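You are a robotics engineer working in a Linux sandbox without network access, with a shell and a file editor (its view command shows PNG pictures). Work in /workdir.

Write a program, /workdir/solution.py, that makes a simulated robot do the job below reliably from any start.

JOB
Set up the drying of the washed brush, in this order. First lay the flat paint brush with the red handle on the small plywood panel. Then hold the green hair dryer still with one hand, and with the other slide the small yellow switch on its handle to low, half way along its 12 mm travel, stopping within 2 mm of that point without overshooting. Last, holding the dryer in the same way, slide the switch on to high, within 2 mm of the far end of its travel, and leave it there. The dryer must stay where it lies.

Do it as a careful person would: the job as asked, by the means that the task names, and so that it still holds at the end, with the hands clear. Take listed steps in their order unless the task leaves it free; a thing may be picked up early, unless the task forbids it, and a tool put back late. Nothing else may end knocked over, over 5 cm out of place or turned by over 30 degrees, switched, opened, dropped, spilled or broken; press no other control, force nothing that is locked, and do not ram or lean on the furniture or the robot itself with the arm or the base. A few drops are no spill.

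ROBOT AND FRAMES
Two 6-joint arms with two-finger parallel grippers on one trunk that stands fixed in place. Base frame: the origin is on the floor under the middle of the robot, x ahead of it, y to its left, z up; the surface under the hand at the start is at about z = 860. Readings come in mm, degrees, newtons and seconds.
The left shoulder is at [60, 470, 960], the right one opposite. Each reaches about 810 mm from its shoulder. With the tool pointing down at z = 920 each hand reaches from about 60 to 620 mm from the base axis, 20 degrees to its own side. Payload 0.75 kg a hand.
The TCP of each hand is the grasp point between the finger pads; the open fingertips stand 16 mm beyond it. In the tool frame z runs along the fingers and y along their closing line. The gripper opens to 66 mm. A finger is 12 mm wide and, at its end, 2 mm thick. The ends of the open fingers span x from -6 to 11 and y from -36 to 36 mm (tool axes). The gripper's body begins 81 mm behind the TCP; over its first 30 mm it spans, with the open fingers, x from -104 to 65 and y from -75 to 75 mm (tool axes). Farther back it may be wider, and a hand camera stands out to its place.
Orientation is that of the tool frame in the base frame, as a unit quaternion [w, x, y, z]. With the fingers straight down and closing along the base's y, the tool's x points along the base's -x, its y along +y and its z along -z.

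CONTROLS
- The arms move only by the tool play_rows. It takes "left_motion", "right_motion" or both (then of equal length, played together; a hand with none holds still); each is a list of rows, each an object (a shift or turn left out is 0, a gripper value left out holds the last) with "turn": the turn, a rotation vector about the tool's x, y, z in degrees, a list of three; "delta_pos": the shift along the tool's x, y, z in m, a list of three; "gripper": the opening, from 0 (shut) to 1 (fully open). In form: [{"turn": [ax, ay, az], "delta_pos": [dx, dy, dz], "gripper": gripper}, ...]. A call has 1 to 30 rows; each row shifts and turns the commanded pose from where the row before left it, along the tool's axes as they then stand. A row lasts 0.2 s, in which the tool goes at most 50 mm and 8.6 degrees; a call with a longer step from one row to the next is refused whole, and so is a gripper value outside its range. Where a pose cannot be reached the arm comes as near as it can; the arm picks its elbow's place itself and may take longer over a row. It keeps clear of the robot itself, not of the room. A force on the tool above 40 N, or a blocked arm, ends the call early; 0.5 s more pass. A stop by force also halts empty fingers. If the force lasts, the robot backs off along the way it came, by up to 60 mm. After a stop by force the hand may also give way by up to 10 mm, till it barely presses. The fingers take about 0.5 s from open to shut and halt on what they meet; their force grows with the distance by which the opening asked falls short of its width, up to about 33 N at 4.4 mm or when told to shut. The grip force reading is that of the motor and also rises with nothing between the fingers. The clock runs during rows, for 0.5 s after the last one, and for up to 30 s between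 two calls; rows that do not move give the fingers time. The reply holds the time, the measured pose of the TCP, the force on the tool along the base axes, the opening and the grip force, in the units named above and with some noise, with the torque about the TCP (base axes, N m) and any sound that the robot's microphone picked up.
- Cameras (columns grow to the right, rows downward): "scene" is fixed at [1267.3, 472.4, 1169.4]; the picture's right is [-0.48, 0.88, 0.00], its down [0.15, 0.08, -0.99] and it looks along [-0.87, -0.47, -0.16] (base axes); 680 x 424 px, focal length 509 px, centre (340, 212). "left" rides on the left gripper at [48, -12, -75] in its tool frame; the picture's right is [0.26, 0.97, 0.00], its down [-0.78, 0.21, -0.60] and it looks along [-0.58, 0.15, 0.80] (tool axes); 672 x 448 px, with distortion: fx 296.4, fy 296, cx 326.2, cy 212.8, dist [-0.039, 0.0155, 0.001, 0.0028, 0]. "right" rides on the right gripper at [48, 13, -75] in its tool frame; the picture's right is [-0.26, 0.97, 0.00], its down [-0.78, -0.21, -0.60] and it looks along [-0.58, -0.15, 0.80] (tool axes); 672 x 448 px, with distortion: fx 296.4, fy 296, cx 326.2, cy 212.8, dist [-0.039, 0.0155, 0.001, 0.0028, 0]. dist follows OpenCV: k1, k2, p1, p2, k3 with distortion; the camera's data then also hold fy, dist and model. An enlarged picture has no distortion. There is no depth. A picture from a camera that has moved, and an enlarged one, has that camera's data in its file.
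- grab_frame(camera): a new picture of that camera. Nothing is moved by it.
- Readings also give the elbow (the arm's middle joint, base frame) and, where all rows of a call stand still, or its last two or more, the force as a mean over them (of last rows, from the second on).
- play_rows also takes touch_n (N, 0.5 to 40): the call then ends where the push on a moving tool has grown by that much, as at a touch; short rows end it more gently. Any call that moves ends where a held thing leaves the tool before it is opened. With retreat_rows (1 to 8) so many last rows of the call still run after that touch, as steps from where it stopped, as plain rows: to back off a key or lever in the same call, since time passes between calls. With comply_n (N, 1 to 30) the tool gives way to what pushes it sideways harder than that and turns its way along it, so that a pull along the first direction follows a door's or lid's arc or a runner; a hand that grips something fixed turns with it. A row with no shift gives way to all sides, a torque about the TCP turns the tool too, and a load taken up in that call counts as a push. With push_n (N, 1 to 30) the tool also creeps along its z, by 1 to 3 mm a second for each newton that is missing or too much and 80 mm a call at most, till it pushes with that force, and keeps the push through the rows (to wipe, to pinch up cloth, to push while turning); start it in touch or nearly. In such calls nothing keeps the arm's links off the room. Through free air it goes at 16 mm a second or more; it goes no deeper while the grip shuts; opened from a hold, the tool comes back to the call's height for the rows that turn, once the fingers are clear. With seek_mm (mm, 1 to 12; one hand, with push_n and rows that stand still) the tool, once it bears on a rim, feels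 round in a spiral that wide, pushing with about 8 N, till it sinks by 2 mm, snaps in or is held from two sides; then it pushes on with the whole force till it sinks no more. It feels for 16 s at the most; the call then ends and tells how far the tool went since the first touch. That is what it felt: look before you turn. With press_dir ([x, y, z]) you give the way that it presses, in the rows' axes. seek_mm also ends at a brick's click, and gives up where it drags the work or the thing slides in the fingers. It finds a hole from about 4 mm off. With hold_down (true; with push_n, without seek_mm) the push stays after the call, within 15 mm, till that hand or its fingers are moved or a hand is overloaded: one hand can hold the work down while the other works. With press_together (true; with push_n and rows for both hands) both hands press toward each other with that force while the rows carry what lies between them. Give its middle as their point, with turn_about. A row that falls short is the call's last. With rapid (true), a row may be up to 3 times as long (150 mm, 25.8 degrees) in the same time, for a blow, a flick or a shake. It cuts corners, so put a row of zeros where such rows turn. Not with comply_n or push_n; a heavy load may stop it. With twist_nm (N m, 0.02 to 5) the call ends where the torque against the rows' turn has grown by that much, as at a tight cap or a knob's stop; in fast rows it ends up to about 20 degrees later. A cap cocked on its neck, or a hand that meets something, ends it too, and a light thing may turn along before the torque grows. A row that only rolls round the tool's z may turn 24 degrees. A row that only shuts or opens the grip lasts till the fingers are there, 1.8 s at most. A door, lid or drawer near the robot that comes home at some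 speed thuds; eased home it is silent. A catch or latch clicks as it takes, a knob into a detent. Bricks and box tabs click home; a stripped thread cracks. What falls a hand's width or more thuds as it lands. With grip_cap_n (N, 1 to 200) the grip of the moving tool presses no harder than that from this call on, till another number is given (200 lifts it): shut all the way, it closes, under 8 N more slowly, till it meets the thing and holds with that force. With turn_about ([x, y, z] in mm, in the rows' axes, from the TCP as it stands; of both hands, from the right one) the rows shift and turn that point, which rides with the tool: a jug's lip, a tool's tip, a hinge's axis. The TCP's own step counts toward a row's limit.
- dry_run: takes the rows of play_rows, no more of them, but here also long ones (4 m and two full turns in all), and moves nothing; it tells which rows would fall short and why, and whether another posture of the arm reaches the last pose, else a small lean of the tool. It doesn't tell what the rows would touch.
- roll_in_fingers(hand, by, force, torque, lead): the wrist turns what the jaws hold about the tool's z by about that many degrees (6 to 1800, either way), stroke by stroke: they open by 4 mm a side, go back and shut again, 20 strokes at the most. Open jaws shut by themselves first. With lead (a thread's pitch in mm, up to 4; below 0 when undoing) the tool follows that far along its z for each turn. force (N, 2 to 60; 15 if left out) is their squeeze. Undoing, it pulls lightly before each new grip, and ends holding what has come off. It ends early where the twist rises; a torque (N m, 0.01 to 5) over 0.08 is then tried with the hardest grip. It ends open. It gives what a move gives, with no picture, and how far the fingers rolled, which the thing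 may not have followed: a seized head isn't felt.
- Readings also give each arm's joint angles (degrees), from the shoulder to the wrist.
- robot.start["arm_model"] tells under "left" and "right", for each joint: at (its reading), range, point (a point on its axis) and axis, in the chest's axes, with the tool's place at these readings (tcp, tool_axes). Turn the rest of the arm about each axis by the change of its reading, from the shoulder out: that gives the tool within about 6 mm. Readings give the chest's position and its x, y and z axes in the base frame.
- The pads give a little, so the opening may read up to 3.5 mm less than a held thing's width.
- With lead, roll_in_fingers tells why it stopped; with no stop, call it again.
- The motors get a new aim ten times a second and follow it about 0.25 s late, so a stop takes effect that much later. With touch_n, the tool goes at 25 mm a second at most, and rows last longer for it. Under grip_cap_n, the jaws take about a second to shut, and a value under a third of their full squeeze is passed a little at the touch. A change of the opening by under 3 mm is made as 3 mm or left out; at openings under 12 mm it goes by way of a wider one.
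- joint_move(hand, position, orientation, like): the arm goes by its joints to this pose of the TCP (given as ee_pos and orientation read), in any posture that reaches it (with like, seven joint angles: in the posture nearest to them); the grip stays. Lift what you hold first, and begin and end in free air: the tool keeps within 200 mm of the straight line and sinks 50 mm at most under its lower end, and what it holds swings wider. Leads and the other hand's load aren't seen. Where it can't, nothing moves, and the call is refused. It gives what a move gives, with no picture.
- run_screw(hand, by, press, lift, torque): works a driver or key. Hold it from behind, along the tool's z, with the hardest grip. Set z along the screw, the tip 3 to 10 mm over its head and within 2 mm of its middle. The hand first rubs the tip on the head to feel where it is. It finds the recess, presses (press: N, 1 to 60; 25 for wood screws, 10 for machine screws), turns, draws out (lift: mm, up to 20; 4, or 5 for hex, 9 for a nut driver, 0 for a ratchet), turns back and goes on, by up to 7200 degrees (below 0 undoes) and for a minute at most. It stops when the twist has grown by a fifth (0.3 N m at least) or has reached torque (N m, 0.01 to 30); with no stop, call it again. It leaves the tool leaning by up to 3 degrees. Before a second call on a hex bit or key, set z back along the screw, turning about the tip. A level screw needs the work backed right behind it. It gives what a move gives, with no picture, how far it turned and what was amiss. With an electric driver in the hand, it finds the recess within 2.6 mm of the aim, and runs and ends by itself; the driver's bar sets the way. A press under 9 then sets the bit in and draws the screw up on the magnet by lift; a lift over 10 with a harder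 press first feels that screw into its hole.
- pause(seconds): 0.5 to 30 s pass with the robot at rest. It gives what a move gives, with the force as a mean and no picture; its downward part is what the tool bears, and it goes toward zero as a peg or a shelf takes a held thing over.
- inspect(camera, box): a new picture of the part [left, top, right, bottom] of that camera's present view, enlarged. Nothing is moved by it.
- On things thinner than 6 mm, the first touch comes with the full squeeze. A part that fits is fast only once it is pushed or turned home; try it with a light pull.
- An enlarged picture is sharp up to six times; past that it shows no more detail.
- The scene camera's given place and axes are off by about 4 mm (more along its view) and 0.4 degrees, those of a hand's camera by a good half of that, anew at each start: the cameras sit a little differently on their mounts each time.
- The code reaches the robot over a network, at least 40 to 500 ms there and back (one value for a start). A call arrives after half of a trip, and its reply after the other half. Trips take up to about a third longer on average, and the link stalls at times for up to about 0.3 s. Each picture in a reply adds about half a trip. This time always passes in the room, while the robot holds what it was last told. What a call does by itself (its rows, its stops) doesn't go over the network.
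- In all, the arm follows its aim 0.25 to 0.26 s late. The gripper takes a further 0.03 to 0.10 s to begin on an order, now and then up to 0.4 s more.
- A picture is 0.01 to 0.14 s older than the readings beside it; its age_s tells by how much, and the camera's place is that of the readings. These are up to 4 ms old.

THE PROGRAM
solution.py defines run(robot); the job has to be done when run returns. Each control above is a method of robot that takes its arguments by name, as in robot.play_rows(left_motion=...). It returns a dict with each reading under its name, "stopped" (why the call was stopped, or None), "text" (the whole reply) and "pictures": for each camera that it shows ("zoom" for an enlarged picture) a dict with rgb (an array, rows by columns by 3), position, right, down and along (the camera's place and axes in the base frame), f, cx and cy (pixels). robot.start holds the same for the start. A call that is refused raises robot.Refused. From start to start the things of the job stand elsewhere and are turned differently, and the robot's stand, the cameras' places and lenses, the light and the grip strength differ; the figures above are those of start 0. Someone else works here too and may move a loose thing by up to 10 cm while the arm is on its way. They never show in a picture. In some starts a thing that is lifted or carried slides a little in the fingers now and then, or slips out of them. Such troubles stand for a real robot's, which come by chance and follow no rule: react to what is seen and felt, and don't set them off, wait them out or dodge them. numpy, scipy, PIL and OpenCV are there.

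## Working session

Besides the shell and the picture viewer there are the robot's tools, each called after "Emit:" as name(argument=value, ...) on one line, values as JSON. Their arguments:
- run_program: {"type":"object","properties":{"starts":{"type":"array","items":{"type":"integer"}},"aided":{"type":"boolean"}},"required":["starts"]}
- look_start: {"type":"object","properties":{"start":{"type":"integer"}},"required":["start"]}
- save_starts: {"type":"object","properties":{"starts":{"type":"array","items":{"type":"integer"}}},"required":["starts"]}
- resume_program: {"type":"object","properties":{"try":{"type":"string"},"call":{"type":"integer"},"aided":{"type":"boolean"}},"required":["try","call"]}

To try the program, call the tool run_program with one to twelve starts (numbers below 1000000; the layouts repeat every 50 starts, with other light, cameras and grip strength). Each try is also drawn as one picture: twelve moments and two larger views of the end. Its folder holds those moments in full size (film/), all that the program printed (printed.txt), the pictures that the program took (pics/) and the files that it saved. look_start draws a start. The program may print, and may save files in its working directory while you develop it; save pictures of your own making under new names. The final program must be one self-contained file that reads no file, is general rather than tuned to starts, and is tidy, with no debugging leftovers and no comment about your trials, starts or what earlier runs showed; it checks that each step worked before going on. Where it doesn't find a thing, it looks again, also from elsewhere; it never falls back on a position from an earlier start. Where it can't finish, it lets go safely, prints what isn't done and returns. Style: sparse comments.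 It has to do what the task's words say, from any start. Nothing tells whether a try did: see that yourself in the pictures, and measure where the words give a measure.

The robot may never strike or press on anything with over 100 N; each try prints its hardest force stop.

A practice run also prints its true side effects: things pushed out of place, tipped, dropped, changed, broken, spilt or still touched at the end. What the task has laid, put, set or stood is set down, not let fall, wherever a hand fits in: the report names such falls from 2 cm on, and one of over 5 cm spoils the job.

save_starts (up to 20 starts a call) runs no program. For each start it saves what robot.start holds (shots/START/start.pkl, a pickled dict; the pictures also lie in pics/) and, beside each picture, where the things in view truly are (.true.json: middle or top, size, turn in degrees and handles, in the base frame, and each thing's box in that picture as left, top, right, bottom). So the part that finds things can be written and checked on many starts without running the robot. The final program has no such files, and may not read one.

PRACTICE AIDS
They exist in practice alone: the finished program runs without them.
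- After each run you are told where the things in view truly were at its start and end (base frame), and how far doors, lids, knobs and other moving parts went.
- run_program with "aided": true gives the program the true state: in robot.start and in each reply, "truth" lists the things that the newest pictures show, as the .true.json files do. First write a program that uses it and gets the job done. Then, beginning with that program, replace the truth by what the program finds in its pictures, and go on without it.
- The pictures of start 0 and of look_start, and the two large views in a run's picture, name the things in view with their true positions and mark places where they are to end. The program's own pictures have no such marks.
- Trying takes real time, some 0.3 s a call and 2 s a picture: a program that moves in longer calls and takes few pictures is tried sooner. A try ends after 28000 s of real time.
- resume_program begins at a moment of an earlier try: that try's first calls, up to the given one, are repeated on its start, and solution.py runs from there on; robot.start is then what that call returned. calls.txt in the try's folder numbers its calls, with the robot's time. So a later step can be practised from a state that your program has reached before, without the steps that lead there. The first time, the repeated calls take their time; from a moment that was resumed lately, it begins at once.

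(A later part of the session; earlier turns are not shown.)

View /tmp/m_scene.png

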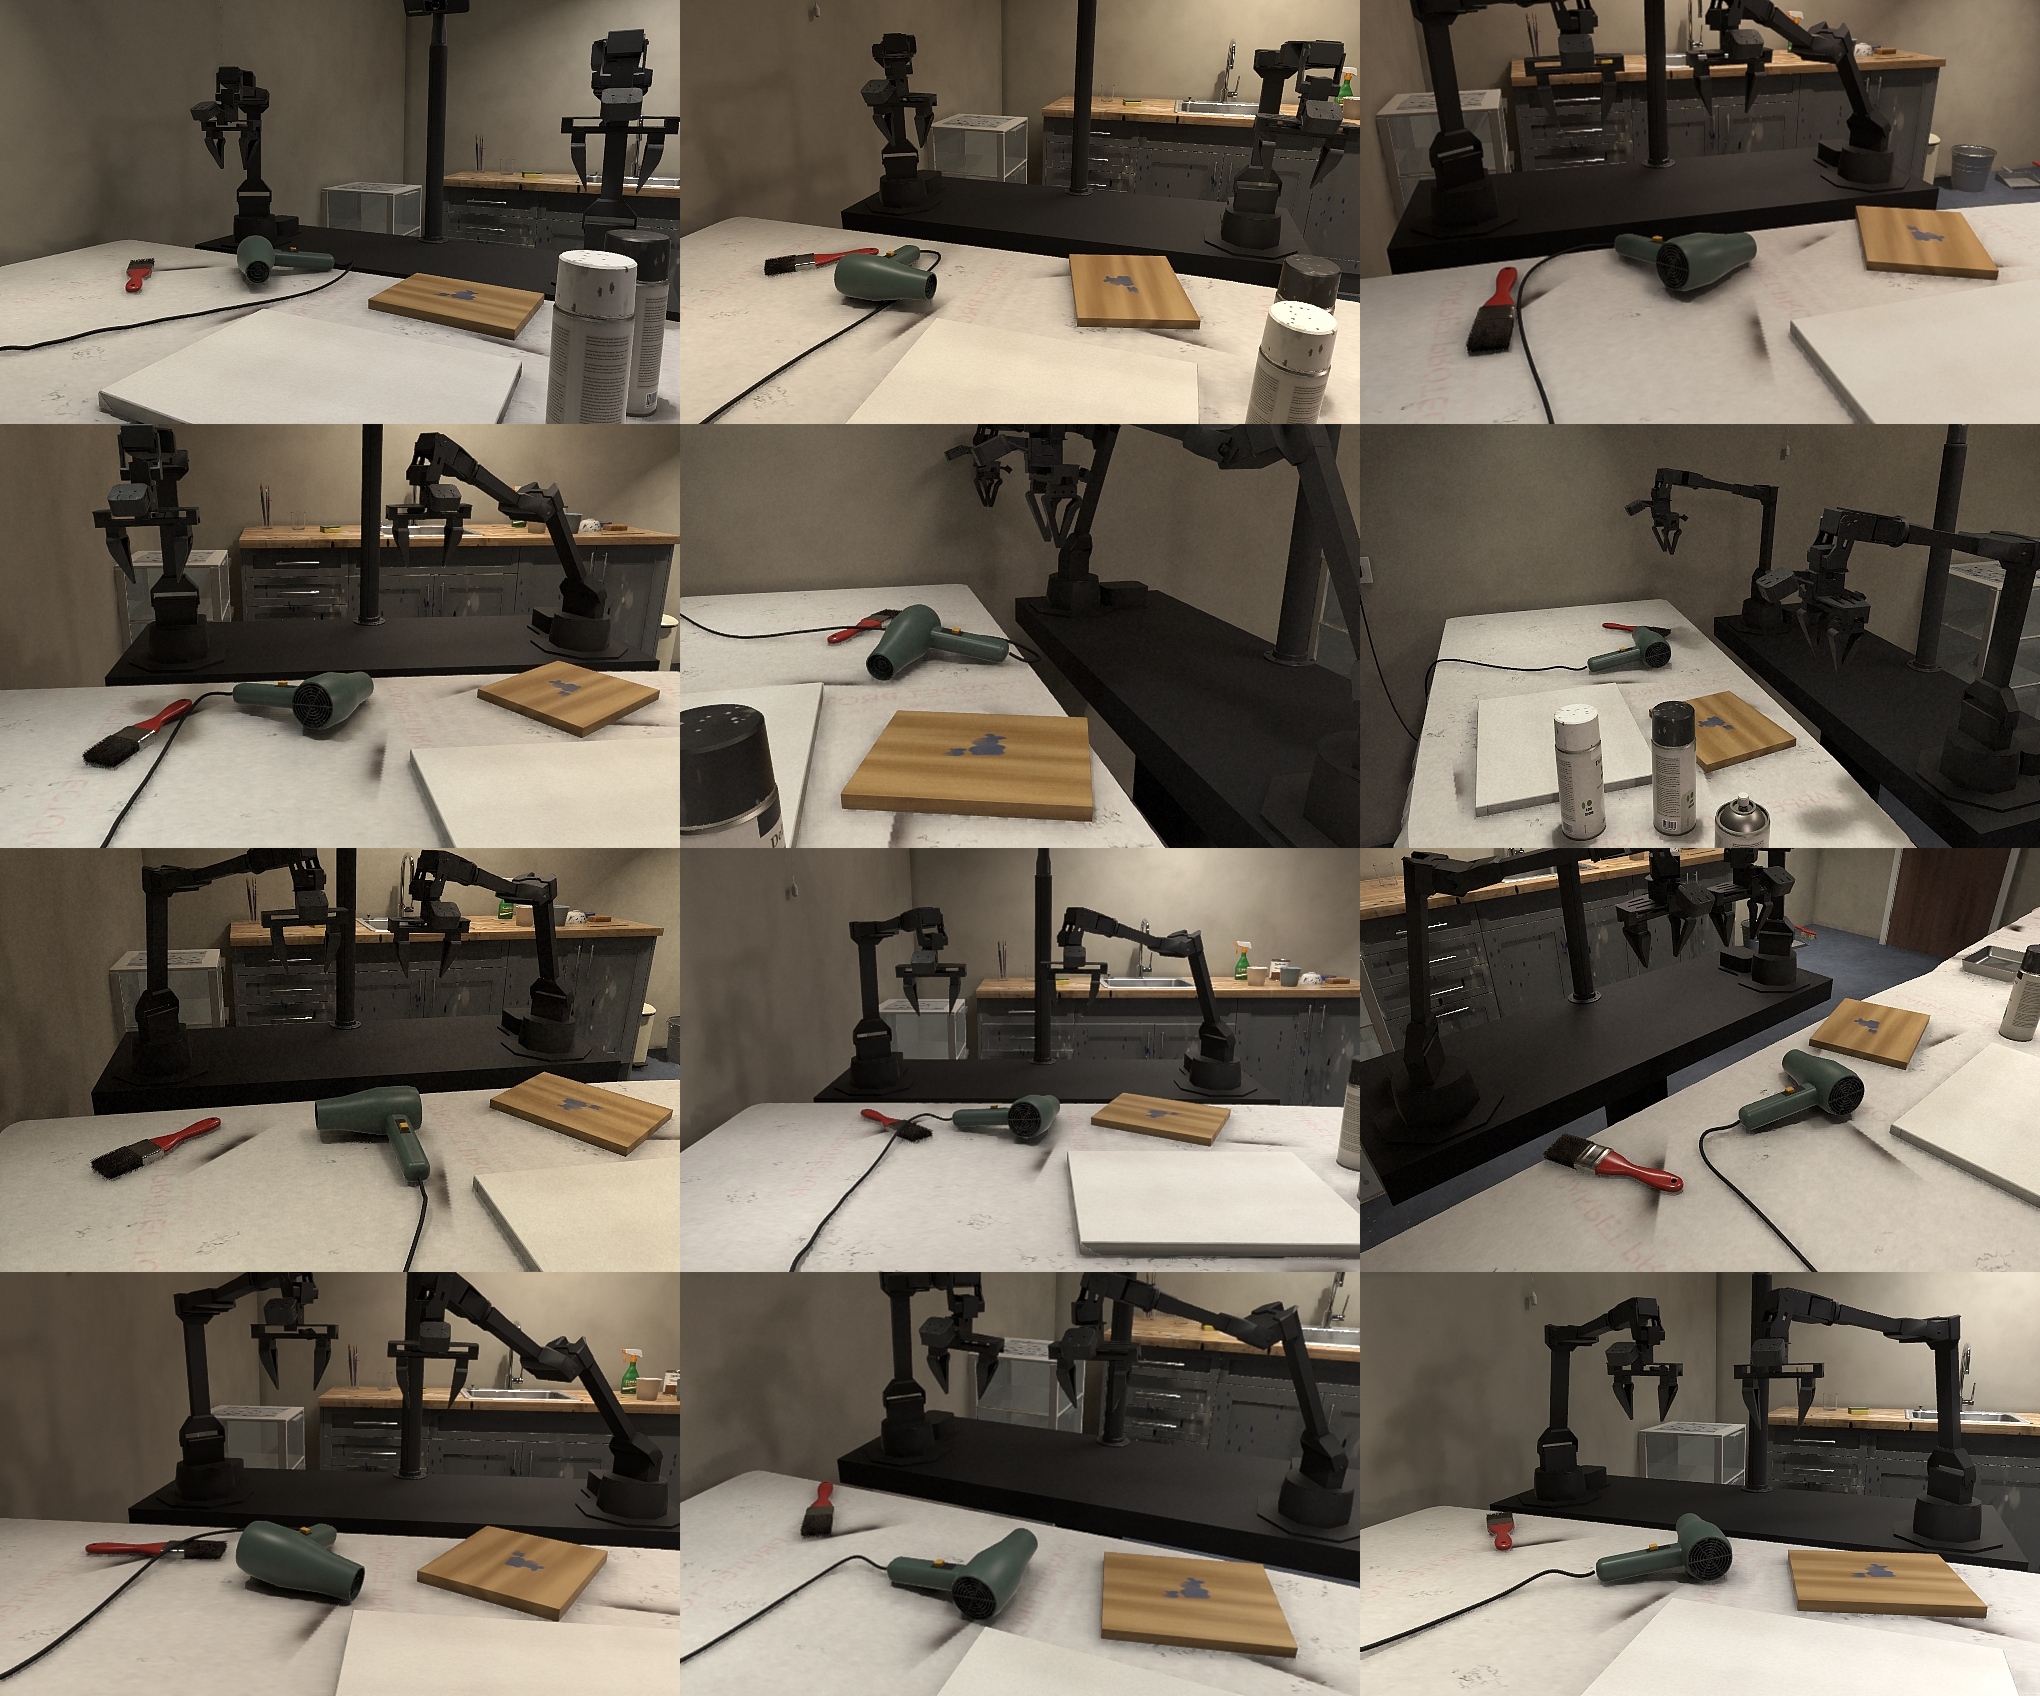

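View /tmp/m_right.png

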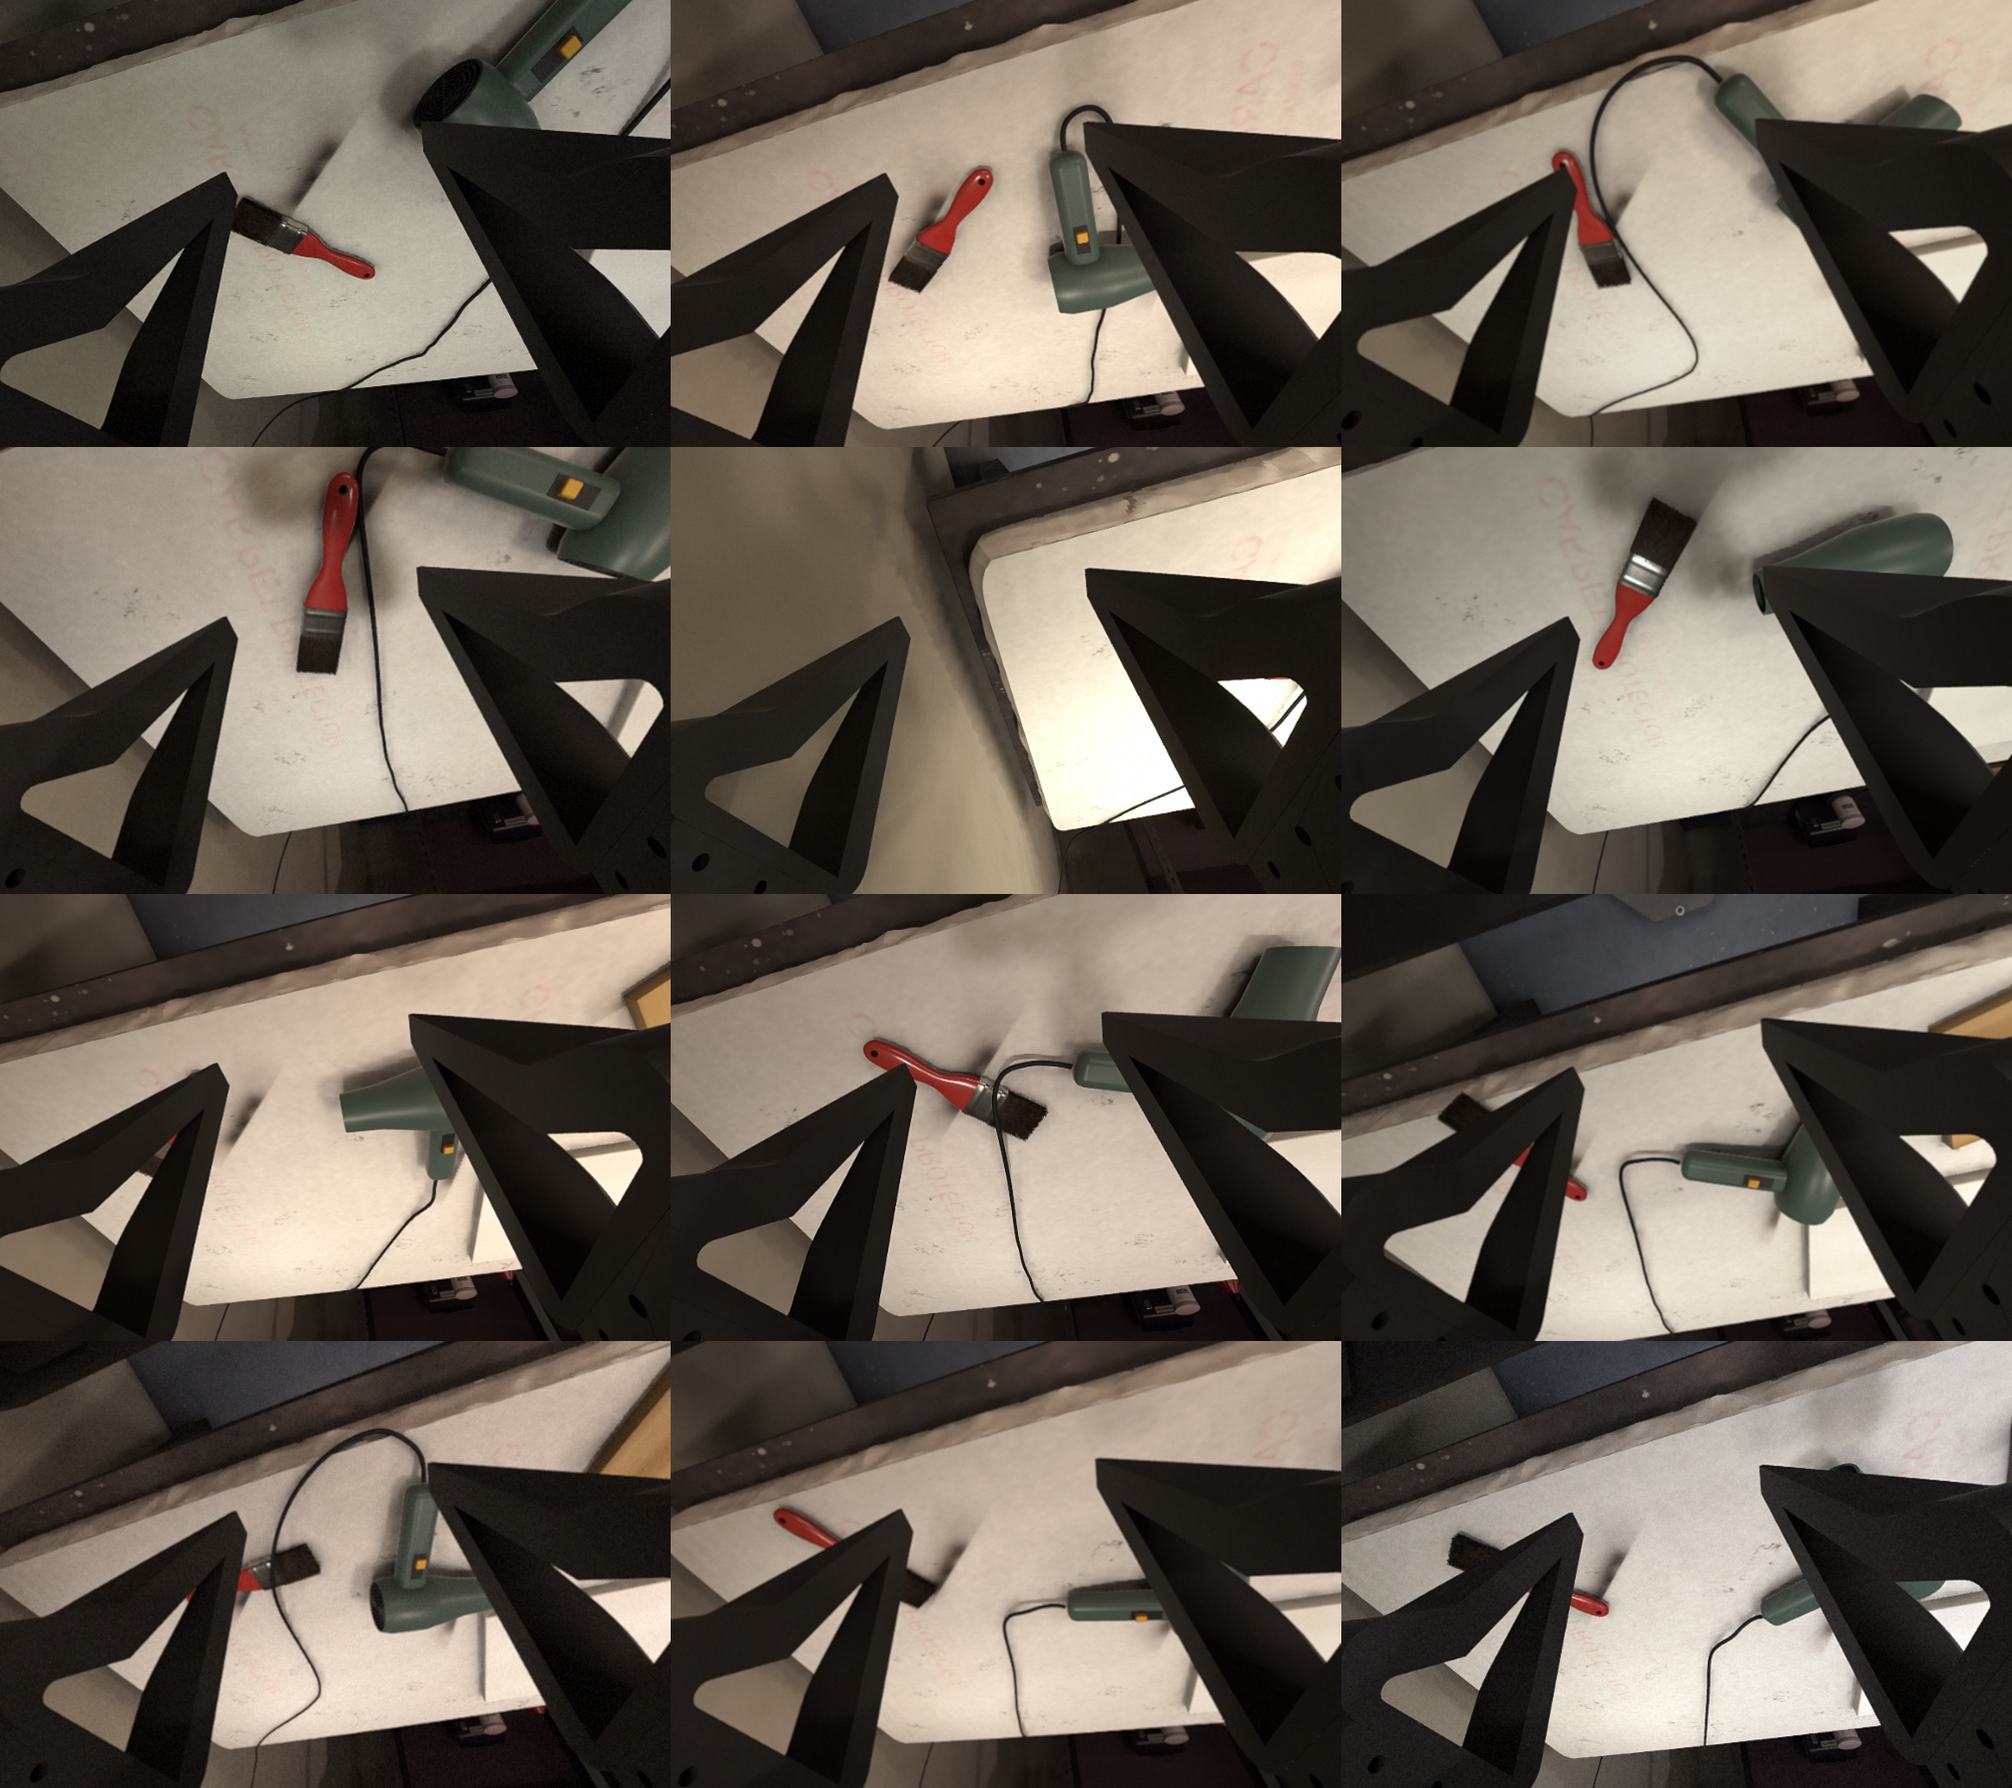

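```bash
cd /workdir; cat > solution.py <<'E'
import numpy as np, time, json
def show(r):
    print(r['text']); print('keys', [k for k in r if k not in ('text',)], 'pics', {k:(v['rgb'].shape, v.get('age_s')) for k,v in r.get('pictures',{}).items()}); print('---')
def run(robot):
    print(robot.start.keys()); print(robot.start.get('truth'))
    print([a for a in dir(robot) if not a.startswith('_')])
    r=robot.play_rows(right_motion=[{"delta_pos":[-0.01,0.02,0.01]}]*5); show(r); print(r.get('truth'))
    r=robot.pause(seconds=1); show(r)
    r=robot.grab_frame(camera='right'); show(r)
    r=robot.inspect(camera='right',box=[200,0,500,200]); show(r); print({k:v for k,v in r['pictures']['zoom'].items() if k!='rgb'})
    r=robot.inspect(camera='scene',box=[230,215,350,295]); show(r); print({k:v for k,v in r['pictures']['zoom'].items() if k!='rgb'})
    r=robot.dry_run(right_motion=[{"delta_pos":[-0.3,0.3,0.1]}]); show(r)
    r=robot.play_rows(right_motion=[{"gripper":0}]); show(r)
    r=robot.play_rows(right_motion=[{"delta_pos":[0,0.001,0]}]); show(r)
    r=robot.play_rows(right_motion=[{"delta_pos":[0,0.001,0]}]); show(r)
    r=robot.joint_move(hand='right',position=[400,-200,1050],orientation=[0,0,1,0]); show(r)
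    r=robot.grab_frame(camera='right'); show(r)
E
```

```text
(no output)
```

Emit:
run_program(starts=[0], aided=true)

```text
start 0: the program ran to its end; ended at 8 s after 11 calls; force stops 0; side effects: none; picture: runs/002_start0/film.png
truly, at the start (base frame, mm): paint brush middle [552.0, -397.0, 868.0], turned -136.0 degrees; plywood painting panel middle [406.0, 245.0, 869.0], turned 85.0 degrees; hair dryer middle [401.0, -119.0, 891.0], turned -140.0 degrees; hair dryer switch middle [358.0, -134.0, 910.0], slid to -0.0 (shut 0.0, open 12.0); hair dryer impeller middle [399.0, -205.0, 900.0], turned to -0.5 degrees (shut 0.0, open 360.0); spray can cap middle [635.0, 500.0, 1034.0], turned -80.0 degrees; black spray can middle [635.0, 500.0, 943.0], turned -80.0 degrees; webbing spray can middle [597.0, 672.0, 929.0], turned -53.0 degrees; spray can cap middle [770.0, 465.0, 1034.0], turned -105.0 degrees; white spray can middle [770.0, 465.0, 943.0], turned -105.0 degrees; grey painted glass shard middle [421.0, 856.0, 865.0], turned -90.0 degrees
truly, at the end (base frame, mm): paint brush middle [552.0, -397.0, 868.0], turned -136.0 degrees; plywood painting panel middle [406.0, 245.0, 869.0], turned 85.0 degrees; hair dryer middle [401.0, -119.0, 891.0], turned -140.0 degrees; hair dryer switch middle [358.0, -134.0, 910.0], slid to -0.0 (shut 0.0, open 12.0); hair dryer impeller middle [399.0, -205.0, 900.0], turned to -0.5 degrees (shut 0.0, open 360.0); spray can cap middle [635.0, 500.0, 1034.0], turned -80.0 degrees; black spray can middle [635.0, 500.0, 943.0], turned -80.0 degrees; webbing spray can middle [597.0, 672.0, 929.0], turned -53.0 degrees; spray can cap middle [770.0, 465.0, 1034.0], turned -105.0 degrees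; white spray can middle [770.0, 465.0, 943.0], turned -105.0 degrees; grey painted glass shard middle [421.0, 856.0, 865.0], turned -90.0 degrees
truly, parts that move: hair dryer switch slides from 0 (shut) to 12 (open) mm: -0 at the start, -0 to -0 on the way, -0 at the end; hair dryer impeller turns from 0 (shut) to 360 (open) degrees: -0.5 at the start, -0.5 to -0.5 on the way, -0.5 at the end
bow', "right joints allow a turn about the tool's z of", 'chest position', 'chest axes', 'truth', 'pictures'] pics {}
---
clock: 6.9
left_ee_pos: [396.4, 470.9, 1089.3]
left_orientation: [-0.003, 0.0, 1.0, 0.001]
left_force: [-0.3, 0.8, 0.0]
left_ft_torque: [-0.06, 0.03, 0.01]
left_gripper_width: 66.0
left_grip_force: 0.1
left_joint angles: [-0.1, -3.9, 0.0, 89.0, -0.1, 95.4, -0.2]
left_elbow: [98.9, 469.8, 1263.0]
right_ee_pos: [378.8, -221.3, 1043.8]
right_orientation: [-0.001, 0.0, 1.0, -0.003]
right_force: [-11.0, -9.8, -5.4]
right_ft_torque: [0.06, 0.03, 0.01]
right_gripper_width: 0.0
right_grip_force: 23.0
right_joint angles: [38.1, 8.9, 0.0, 81.7, -0.2, 89.6, 38.1]
right_elbow: [143.0, -405.0, 1247.0]
right joints allow a turn about the tool's z of: [130.0, -210.0]
chest position: [-0.1, -0.0, 960.0]
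chest axes: [[1.0, 0.0, 0.0], [0.0, 1.0, 0.0], [0.0, 0.0, 1.0]]
keys ['stopped', 'clock', 'left_ee_pos', 'left_orientation', 'left_force', 'left_ft_torque', 'left_gripper_width', 'left_grip_force', 'left_joint angles', 'left_elbow', 'right_ee_pos', 'right_orientation', 'right_force', 'right_ft_torque', 'right_gripper_width', 'right_grip_force', 'right_joint angles', 'right_elbow', "right joints allow a turn about the tool's z of", 'chest position', 'chest axes', 'truth', 'pictures'] pics {}
---
clock: 7.9
left_ee_pos: [396.4, 470.9, 1089.4]
left_orientation: [-0.003, 0.0, 1.0, 0.001]
left_force: [0.3, 0.3, -0.6]
left_ft_torque: [-0.06, 0.04, -0.03]
left_gripper_width: 66.0
left_grip_force: 0.1
left_joint angles: [-0.1, -3.9, 0.0, 89.0, -0.1, 95.4, -0.2]
left_elbow: [98.9, 469.8, 1263.0]
right_ee_pos: [399.3, -202.7, 1044.9]
right_orientation: [-0.004, 0.001, 1.0, -0.003]
right_force: [-12.3, -11.2, -6.7]
right_ft_torque: [0.2, -0.18, 0.01]
right_gripper_width: 0.0
right_grip_force: 22.5
right_joint angles: [38.2, 14.9, 0.0, 73.2, 0.0, 92.6, 38.3]
right_elbow: [165.9, -387.0, 1235.1]
chest position: [-0.1, -0.0, 960.0]
chest axes: [[1.0, 0.0, 0.0], [0.0, 1.0, 0.0], [0.0, 0.0, 1.0]]
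keys ['stopped', 'clock', 'left_ee_pos', 'left_orientation', 'left_force', 'left_ft_torque', 'left_gripper_width', 'left_grip_force', 'left_joint angles', 'left_elbow', 'right_ee_pos', 'right_orientation', 'right_force', 'right_ft_torque', 'right_gripper_width', 'right_grip_force', 'right_joint angles', 'right_elbow', 'chest position', 'chest axes', 'truth', 'pictures'] pics {}
---
taken
keys ['stopped', 'taken', 'truth', 'pictures'] pics {'right': ((448, 672, 3), 0.039)}
---
```

```bash
cd /workdir; ls -R runs/002_start0; cat runs/002_start0/calls.txt | cut -c1-200; grep -v '^left_\|^chest' runs/002_start0/printed.txt | cut -c1-420
```

```text
runs/002_start0:
calls.txt
film
film.png
pics
printed.txt
solution.py

runs/002_start0/film:
00_0s.png
01_0s.png
02_0s.png
03_5s.png
04_5s.png
05_5s.png
06_5s.png
07_5s.png
08_5s.png
09_8s.png
10_8s.png
11_8s.png

runs/002_start0/pics:
000_left.json
000_left.png
000_right.json
000_right.png
000_scene.json
000_scene.png
003_right.json
003_right.png
004_zoom.json
004_zoom.png
005_zoom.json
005_zoom.png
012_right.json
012_right.png
1 1.6 s play_rows
2 3.2 s pause
3 3.4 s grab_frame
4 3.5 s inspect
5 3.8 s inspect
6 4.0 s dry_run
7 5.2 s play_rows
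8 6.0 s play_rows
9 6.9 s play_rows
10 7.9 s joint_move
11 8.0 s grab_frame
dict_keys(['stopped', 'text', 'clock', 'left_ee_pos', 'left_orientation', 'left_force', 'left_ft_torque', 'left_gripper_width', 'left_grip_force', 'left_joint angles', 'left_elbow', 'right_ee_pos', 'right_orientation', 'right_force', 'right_ft_torque', 'right_gripper_width', 'right_grip_force', 'right_joint angles', 'right_elbow', 'chest position', 'chest axes', 'truth', 'pictures', 'arm_model'])
[{'name': 'paint brush', 'centre': [552.0, -397.0, 868.0], 'size': [220.0, 51.0, 17.0], 'yaw': -136.0, 'tilt': 0, 'foot_top_z': [860.0, 877.0], 'handles': [[598.0, -352.0, 868.0]]}, {'name': 'plywood painting panel', 'centre': [406.0, 245.0, 869.0], 'size': [250.0, 200.0, 18.0], 'yaw': 85.0, 'tilt': 0, 'foot_top_z': [860.0, 878.0]}, {'name': 'hair dryer', 'centre': [401.0, -119.0, 891.0], 'size': [170.0, 212.0, 80.0]
['Refused', 'start']
clock: 1.6
right_ee_pos: [377.6, -223.2, 1043.4]
right_orientation: [-0.004, 0.0, 1.0, -0.004]
right_force: [-11.3, -10.4, -4.3]
right_ft_torque: [-0.19, 0.32, 0.01]
right_gripper_width: 66.0
right_grip_force: 0.0
right_joint angles: [37.9, 8.7, 0.0, 82.2, -0.1, 89.7, 37.9]
right_elbow: [142.0, -406.0, 1248.0]
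right joints allow a turn about the tool's z of: [130.0, -210.0]
keys ['stopped', 'clock', 'left_ee_pos', 'left_orientation', 'left_force', 'left_ft_torque', 'left_gripper_width', 'left_grip_force', 'left_joint angles', 'left_elbow', 'right_ee_pos', 'right_orientation', 'right_force', 'right_ft_torque', 'right_gripper_width', 'right_grip_force', 'right_joint angles', 'right_elbow', "right joints allow a turn about the tool's z of", 'chest position', 'chest axes', 'truth', 'picture
---
[{'name': 'paint brush', 'centre': [552.0, -397.0, 868.0], 'size': [220.0, 51.0, 17.0], 'yaw': -136.0, 'tilt': 0, 'foot_top_z': [860.0, 877.0], 'handles': [[598.0, -352.0, 868.0]]}, {'name': 'plywood painting panel', 'centre': [406.0, 245.0, 869.0], 'size': [250.0, 200.0, 18.0], 'yaw': 85.0, 'tilt': 0, 'foot_top_z': [860.0, 878.0]}, {'name': 'hair dryer', 'centre': [401.0, -119.0, 891.0], 'size': [170.0, 212.0, 80.0]
clock: 3.2
right_ee_pos: [378.2, -222.2, 1043.0]
right_orientation: [-0.003, 0.0, 1.0, -0.004]
right_force: [-10.1, -8.7, -4.1]
right_mean force: [-11.07, -9.41, -4.45]
right_ft_torque: [-0.13, 0.31, 0.02]
right_gripper_width: 66.0
right_grip_force: 0.0
right_joint angles: [37.9, 8.9, 0.0, 82.0, -0.1, 89.7, 37.9]
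right_elbow: [143.0, -405.0, 1247.0]
keys ['stopped', 'clock', 'left_ee_pos', 'left_orientation', 'left_force', 'left_mean force', 'left_ft_torque', 'left_gripper_width', 'left_grip_force', 'left_joint angles', 'left_elbow', 'right_ee_pos', 'right_orientation', 'right_force', 'right_mean force', 'right_ft_torque', 'right_gripper_width', 'right_grip_force', 'right_joint angles', 'right_elbow', 'chest position', 'chest axes', 'truth', 'pictures'] pics {}
---
taken
keys ['stopped', 'taken', 'truth', 'pictures'] pics {'right': ((448, 672, 3), 0.045)}
---
2.18 times; it has an f, cx and cy of its own
keys ['stopped', '2.18 times; it has an f, cx and cy of its own', 'truth', 'pictures'] pics {'zoom': ((448, 672, 3), 0.045)}
---
{'position': array([ 329.2, -210. , 1118.3]), 'right': array([ 0.2558,  0.9667, -0.0084]), 'down': array([ 0.7793, -0.2011,  0.5936]), 'along': array([ 0.5721, -0.1585, -0.8047]), 'f': 645.4, 'cx': 285.1, 'cy': 475.9, 'age_s': 0.045}
5.30 times; it has an f, cx and cy of its own
keys ['stopped', '5.30 times; it has an f, cx and cy of its own', 'truth', 'pictures'] pics {'zoom': ((424, 680, 3), 0.082)}
---
{'position': array([1267.3,  472.4, 1169.4]), 'right': array([-0.4751,  0.8799,  0.    ]), 'down': array([ 0.1451,  0.0784, -0.9863]), 'along': array([-0.8679, -0.4686, -0.1649]), 'f': 2698.5, 'cx': 605.0, 'cy': -15.9, 'age_s': 0.082}
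right hand would fall short: row 1 (row 1: the arm is stretched; short by 286.0 mm and 0.0 degrees; no clear posture reaches the last pose from here)
keys ['stopped', 'right hand would fall short', 'truth', 'pictures'] pics {}
---
clock: 5.2
right_ee_pos: [378.9, -222.2, 1043.5]
right_orientation: [-0.002, 0.0, 1.0, -0.004]
right_force: [-11.1, -9.3, -4.9]
right_mean force: [-10.65, -9.71, -5.15]
right_ft_torque: [0.03, 0.12, 0.05]
right_gripper_width: 0.0
right_grip_force: 22.5
right_joint angles: [38.0, 8.9, 0.0, 81.9, -0.2, 89.6, 38.0]
right_elbow: [143.0, -405.0, 1247.0]
right joints allow a turn about the tool's z of: [130.0, -210.0]
keys ['stopped', 'clock', 'left_ee_pos', 'left_orientation', 'left_force', 'left_mean force', 'left_ft_torque', 'left_gripper_width', 'left_grip_force', 'left_joint angles', 'left_elbow', 'right_ee_pos', 'right_orientation', 'right_force', 'right_mean force', 'right_ft_torque', 'right_gripper_width', 'right_grip_force', 'right_joint angles', 'right_elbow', "right joints allow a turn about the tool's z of", 'chest pos
---
clock: 6.0
right_ee_pos: [378.7, -221.6, 1043.7]
right_orientation: [-0.001, 0.001, 1.0, -0.003]
right_force: [-11.3, -11.3, -5.7]
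right_ft_torque: [0.07, 0.03, -0.01]
right_gripper_width: 0.0
right_grip_force: 23.1
right_joint angles: [38.0, 8.9, 0.0, 81.8, -0.2, 89.6, 38.0]
right_elbow: [143.0, -405.0, 1247.0]
right joints allow a turn about the tool's z of: [130.0, -210.0]
keys ['stopped', 'clock', 'left_ee_pos', 'left_orientation', 'left_force', 'left_ft_torque', 'left_gripper_width', 'left_grip_force', 'left_joint angles', 'left_elbow', 'right_ee_pos', 'right_orientation', 'right_force', 'right_ft_torque', 'right_gripper_width', 'right_grip_force', 'right_joint angles', 'right_elbow', "right joints allow a turn about the tool's z of", 'chest position', 'chest axes', 'truth', 'picture
---
clock: 6.9
right_ee_pos: [378.8, -221.3, 1043.8]
right_orientation: [-0.001, 0.0, 1.0, -0.003]
right_force: [-11.0, -9.8, -5.4]
right_ft_torque: [0.06, 0.03, 0.01]
right_gripper_width: 0.0
right_grip_force: 23.0
right_joint angles: [38.1, 8.9, 0.0, 81.7, -0.2, 89.6, 38.1]
right_elbow: [143.0, -405.0, 1247.0]
right joints allow a turn about the tool's z of: [130.0, -210.0]
keys ['stopped', 'clock', 'left_ee_pos', 'left_orientation', 'left_force', 'left_ft_torque', 'left_gripper_width', 'left_grip_force', 'left_joint angles', 'left_elbow', 'right_ee_pos', 'right_orientation', 'right_force', 'right_ft_torque', 'right_gripper_width', 'right_grip_force', 'right_joint angles', 'right_elbow', "right joints allow a turn about the tool's z of", 'chest position', 'chest axes', 'truth', 'picture
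---
clock: 7.9
right_ee_pos: [399.3, -202.7, 1044.9]
right_orientation: [-0.004, 0.001, 1.0, -0.003]
right_force: [-12.3, -11.2, -6.7]
right_ft_torque: [0.2, -0.18, 0.01]
right_gripper_width: 0.0
right_grip_force: 22.5
right_joint angles: [38.2, 14.9, 0.0, 73.2, 0.0, 92.6, 38.3]
right_elbow: [165.9, -387.0, 1235.1]
keys ['stopped', 'clock', 'left_ee_pos', 'left_orientation', 'left_force', 'left_ft_torque', 'left_gripper_width', 'left_grip_force', 'left_joint angles', 'left_elbow', 'right_ee_pos', 'right_orientation', 'right_force', 'right_ft_torque', 'right_gripper_width', 'right_grip_force', 'right_joint angles', 'right_elbow', 'chest position', 'chest axes', 'truth', 'pictures'] pics {}
---
taken
keys ['stopped', 'taken', 'truth', 'pictures'] pics {'right': ((448, 672, 3), 0.039)}
---
```

```bash
cd /workdir; mkdir -p dev; cat > dev/mont.py <<'E'
import sys
from PIL import Image, ImageDraw
def mont(paths,out,cols=2,scale=1.0,label=True):
    ims=[Image.open(p).convert('RGB') if isinstance(p,str) else p for p in paths]
    w=int(max(i.size[0] for i in ims)*scale);h=int(max(i.size[1] for i in ims)*scale)
    rows=(len(ims)+cols-1)//cols
    M=Image.new('RGB',(w*cols,h*rows))
    for k,im in enumerate(ims):
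        im=im.resize((int(im.size[0]*scale),int(im.size[1]*scale)),Image.LANCZOS)
        if label and isinstance(paths[k],str): ImageDraw.Draw(im).text((3,3),'/'.join(paths[k].split('/')[-3:]),fill=(255,255,0))
        M.paste(im,((k%cols)*w,(k//cols)*h))
    M.save(out)
if __name__=='__main__':
    mont(sys.argv[3:],'/tmp/m.png',int(sys.argv[1]),float(sys.argv[2]))
E
cd runs/002_start0; python3 ../../dev/mont.py 2 1 pics/003_right.png pics/004_zoom.png pics/005_zoom.png pics/012_right.png; python3 -c "
from PIL import Image
print(Image.open('film.png').size, Image.open('film/00_0s.png').size)"
```

```text
(1280, 1000) (640, 400)
```

View /tmp/m.png

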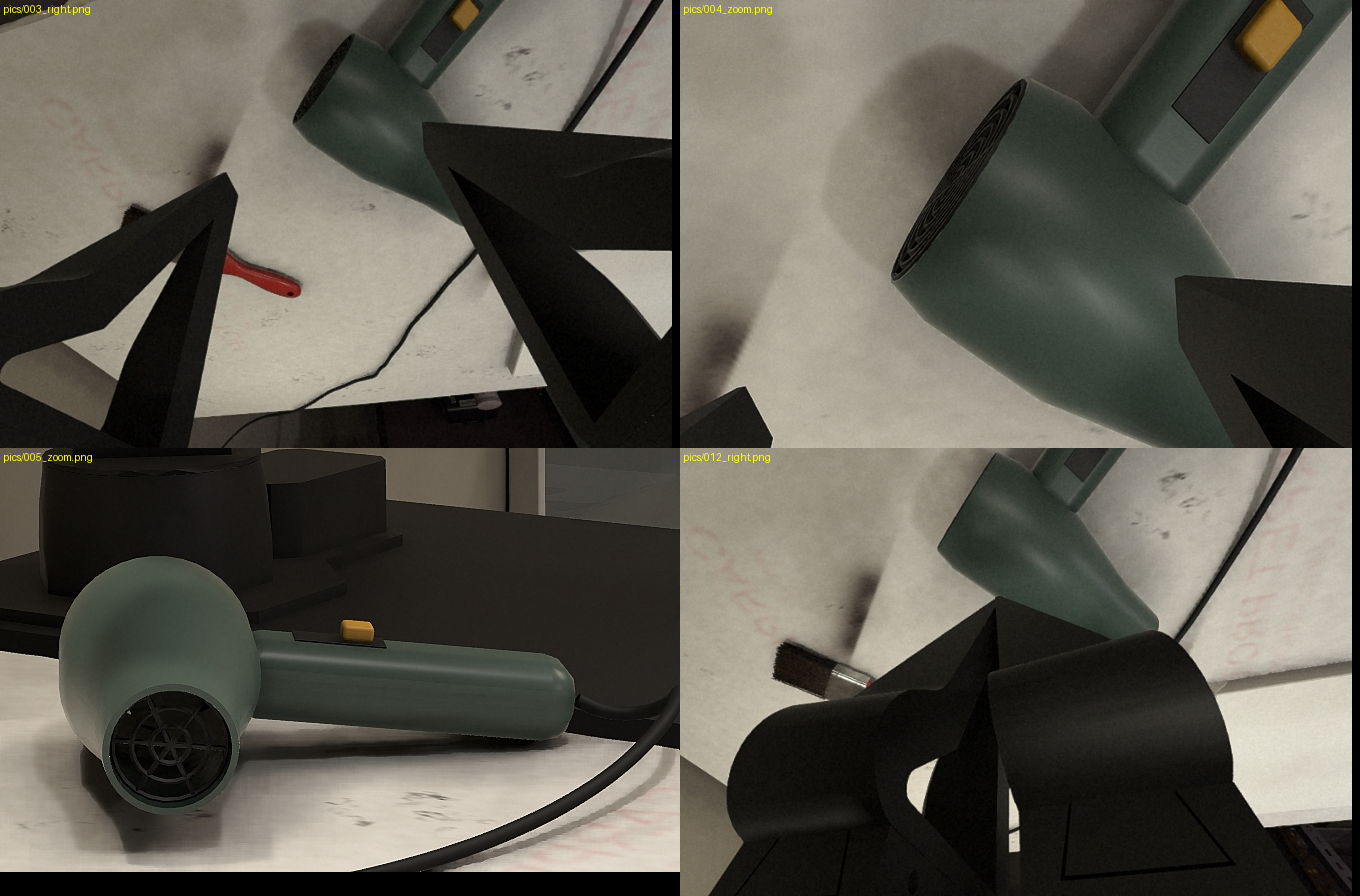

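View /workdir/runs/002_start0/film.png

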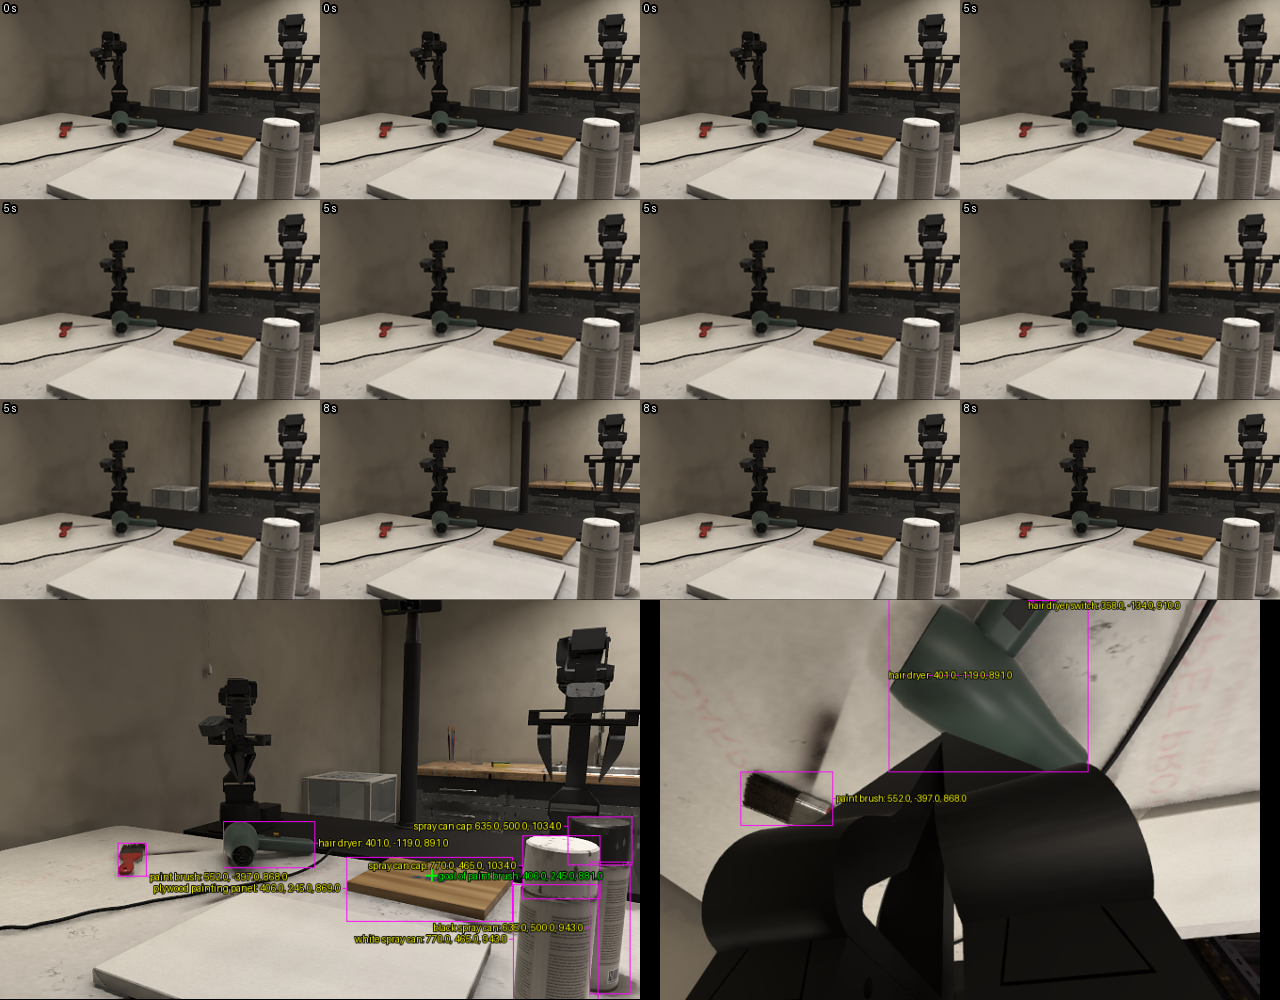

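```bash
cd /workdir; cat > /tmp/chk.py <<'E'
import json,pickle,glob,sys,numpy as np,cv2
def proj(c,P):
    R=np.array([c['right'],c['down'],c['along']]); X=(np.atleast_2d(P)-c['position'])@R.T
    K=np.array([[c['f'],0,c['cx']],[0,c.get('fy',c['f']),c['cy']],[0,0,1]])
    return cv2.projectPoints(X,np.zeros(3),np.zeros(3),K,np.array(c.get('dist',np.zeros(5)),float))[0][:,0],X[:,2]
for s in range(20):
    d=pickle.load(open(f'shots/{s}/start.pkl','rb'))
    for cam in ['right','left','scene']:
        t=json.load(open(f'shots/{s}/pics/000_{cam}.true.json'))['things']
        w=[x for x in t if x['name']=='hair dryer switch']
        if not w: continue
        c=d['pictures'][cam]; uv,z=proj(c,np.array(w[0]['centre']))
        hsv=cv2.cvtColor(c['rgb'],cv2.COLOR_RGB2HSV)
        m=((hsv[...,0]>12)&(hsv[...,0]<30)&(hsv[...,1]>150)&(hsv[...,2]>60)).astype(np.uint8)
        n,l,st,ce=cv2.connectedComponentsWithStats(m)
        if n<2: continue
        k=1+np.argmin(np.linalg.norm(ce[1:]-uv[0],axis=1)+1000*(st[1:,4]<8))
        e=ce[k]-uv[0]
        if np.linalg.norm(e)<50: print(s,cam,uv[0].round(1),e.round(1),st[k,4],'z',z.round(),'box',w[0].get('box'), c['f'],c['cx'],c['cy'])
E
python3 /tmp/chk.py; python3 -c "
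from PIL import Image
a=Image.open('shots/7/pics/000_right.png').crop((180,120,440,280)).resize((1040,640),Image.LANCZOS)
b=Image.open('shots/9/pics/000_right.png').crop((160,150,420,310)).resize((1040,640),Image.LANCZOS)
M=Image.new('RGB',(1040,1280));M.paste(a,(0,0));M.paste(b,(0,640));M.resize((780,960)).save('/tmp/m.png')"
```

```text
0 right [572.7  45.6] [-2.1  1.3] 264 z [224.] box [557, 36, 582, 59] 296.4 326.2 212.8
1 right [416.7 232.3] [-4.7  5.1] 151 z [333.] box [406, 231, 419, 244] 296.4 326.2 212.8
1 scene [208.7 254.1] [ 1.  -1.1] 21 z [994.] box [206, 251, 214, 256] 515.5 340.0 212.0
2 scene [294.2 244.3] [ 3.2 -6.5] 35 z [928.] box [292, 236, 302, 242] 582.5 340.0 212.0
3 right [586.9  57.3] [-15.3 -15.7] 369 z [223.] box [557, 31, 584, 53] 296.4 326.2 212.8
3 scene [280.8 256.5] [1.4 2.5] 25 z [940.] box [278, 257, 288, 262] 582.5 340.0 212.0
4 scene [279.1 209.3] [-3.6 -2.8] 27 z [998.] box [272, 203, 281, 210] 582.5 340.0 212.0
6 right [471.5 251.4] [-22.7   3.7] 73 z [379.] box [444, 251, 454, 260] 296.4 326.2 212.8
6 left [182.6 281.1] [6.9 5.8] 53 z [381.] box [184, 282, 195, 293] 296.4 326.2 212.8
6 scene [401.4 281.1] [ 0.5 -3.9] 23 z [895.] box [399, 275, 408, 282] 582.5 340.0 212.0
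8 right [417.4 276.1] [-5.2 12.6] 89 z [371.] box [407, 285, 419, 295] 296.4 326.2 212.8
8 left [159.2 262.1] [17.6  6. ] 39 z [353.] box [173, 263, 181, 274] 296.4 326.2 212.8
8 scene [426.6 243.8] [ 2.5 -2. ] 24 z [845.] box [425, 239, 434, 246] 508.9 340.0 212.0
9 right [412.6 231. ] [ 7.8 -8.1] 103 z [368.] box [415, 217, 427, 228] 296.4 326.2 212.8
9 scene [310.4 264.8] [-5.9 -7.3] 22 z [889.] box [300, 255, 310, 262] 582.5 340.0 212.0
10 right [458.  286.6] [ 13.  -10.1] 90 z [388.] box [465, 273, 477, 282] 296.4 326.2 212.8
10 scene [259.9 289.6] [-0.8  1. ] 38 z [861.] box [254, 287, 265, 295] 575.3 340.0 212.0
11 scene [295.5 275. ] [-2.5 -0.5] 26 z [864.] box [289, 271, 298, 278] 548.2 340.0 212.0
12 scene [344.2 263.4] [-0.  -1.3] 34 z [883.] box [340, 258, 350, 265] 582.5 340.0 212.0
13 right [527.8 124.6] [ 8.8 -3.5] 234 z [260.] box [527, 112, 548, 131] 296.4 326.2 212.8
13 scene [366.6 248.6] [-2.2  2.4] 20 z [926.] box [360, 248, 370, 255] 582.5 340.0 212.0
14 right [498.6  66.4] [31.2 -9.3] 376 z [232.] box [517, 46, 543, 69] 296.4 326.2 212.8
15 right [405.7 270.3] [ -5.8 -10.9] 81 z [370.] box [394, 255, 407, 266] 296.4 326.2 212.8
15 scene [239.6 226.2] [-2.   4.1] 15 z [1046.] box [234, 227, 242, 233] 582.5 340.0 212.0
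16 right [513.3 139.8] [-21.7 -12.3] 132 z [270.] box [484, 120, 502, 134] 296.4 326.2 212.8
16 left [ 59.3 171.6] [ 15.2 -22.4] 13 z [282.] box [67, 148, 79, 152] 296.4 326.2 212.8
16 scene [371.3 262.3] [-0.8  1.8] 27 z [937.] box [366, 262, 376, 268] 582.5 340.0 212.0
17 scene [429.8 266.4] [ 4.5 -3.2] 31 z [852.] box [430, 260, 439, 267] 582.5 340.0 212.0
19 right [510.1  64.5] [ 3.4 25.1] 177 z [315.] box [506, 83, 521, 98] 296.4 326.2 212.8
19 left [155.6 112.3] [3.3 4.1] 259 z [250.] box [149, 109, 169, 125] 296.4 326.2 212.8
19 scene [373.1 200.6] [-1.9 -5.4] 12 z [1051.] box [367, 193, 376, 198] 582.5 340.0 212.0
```

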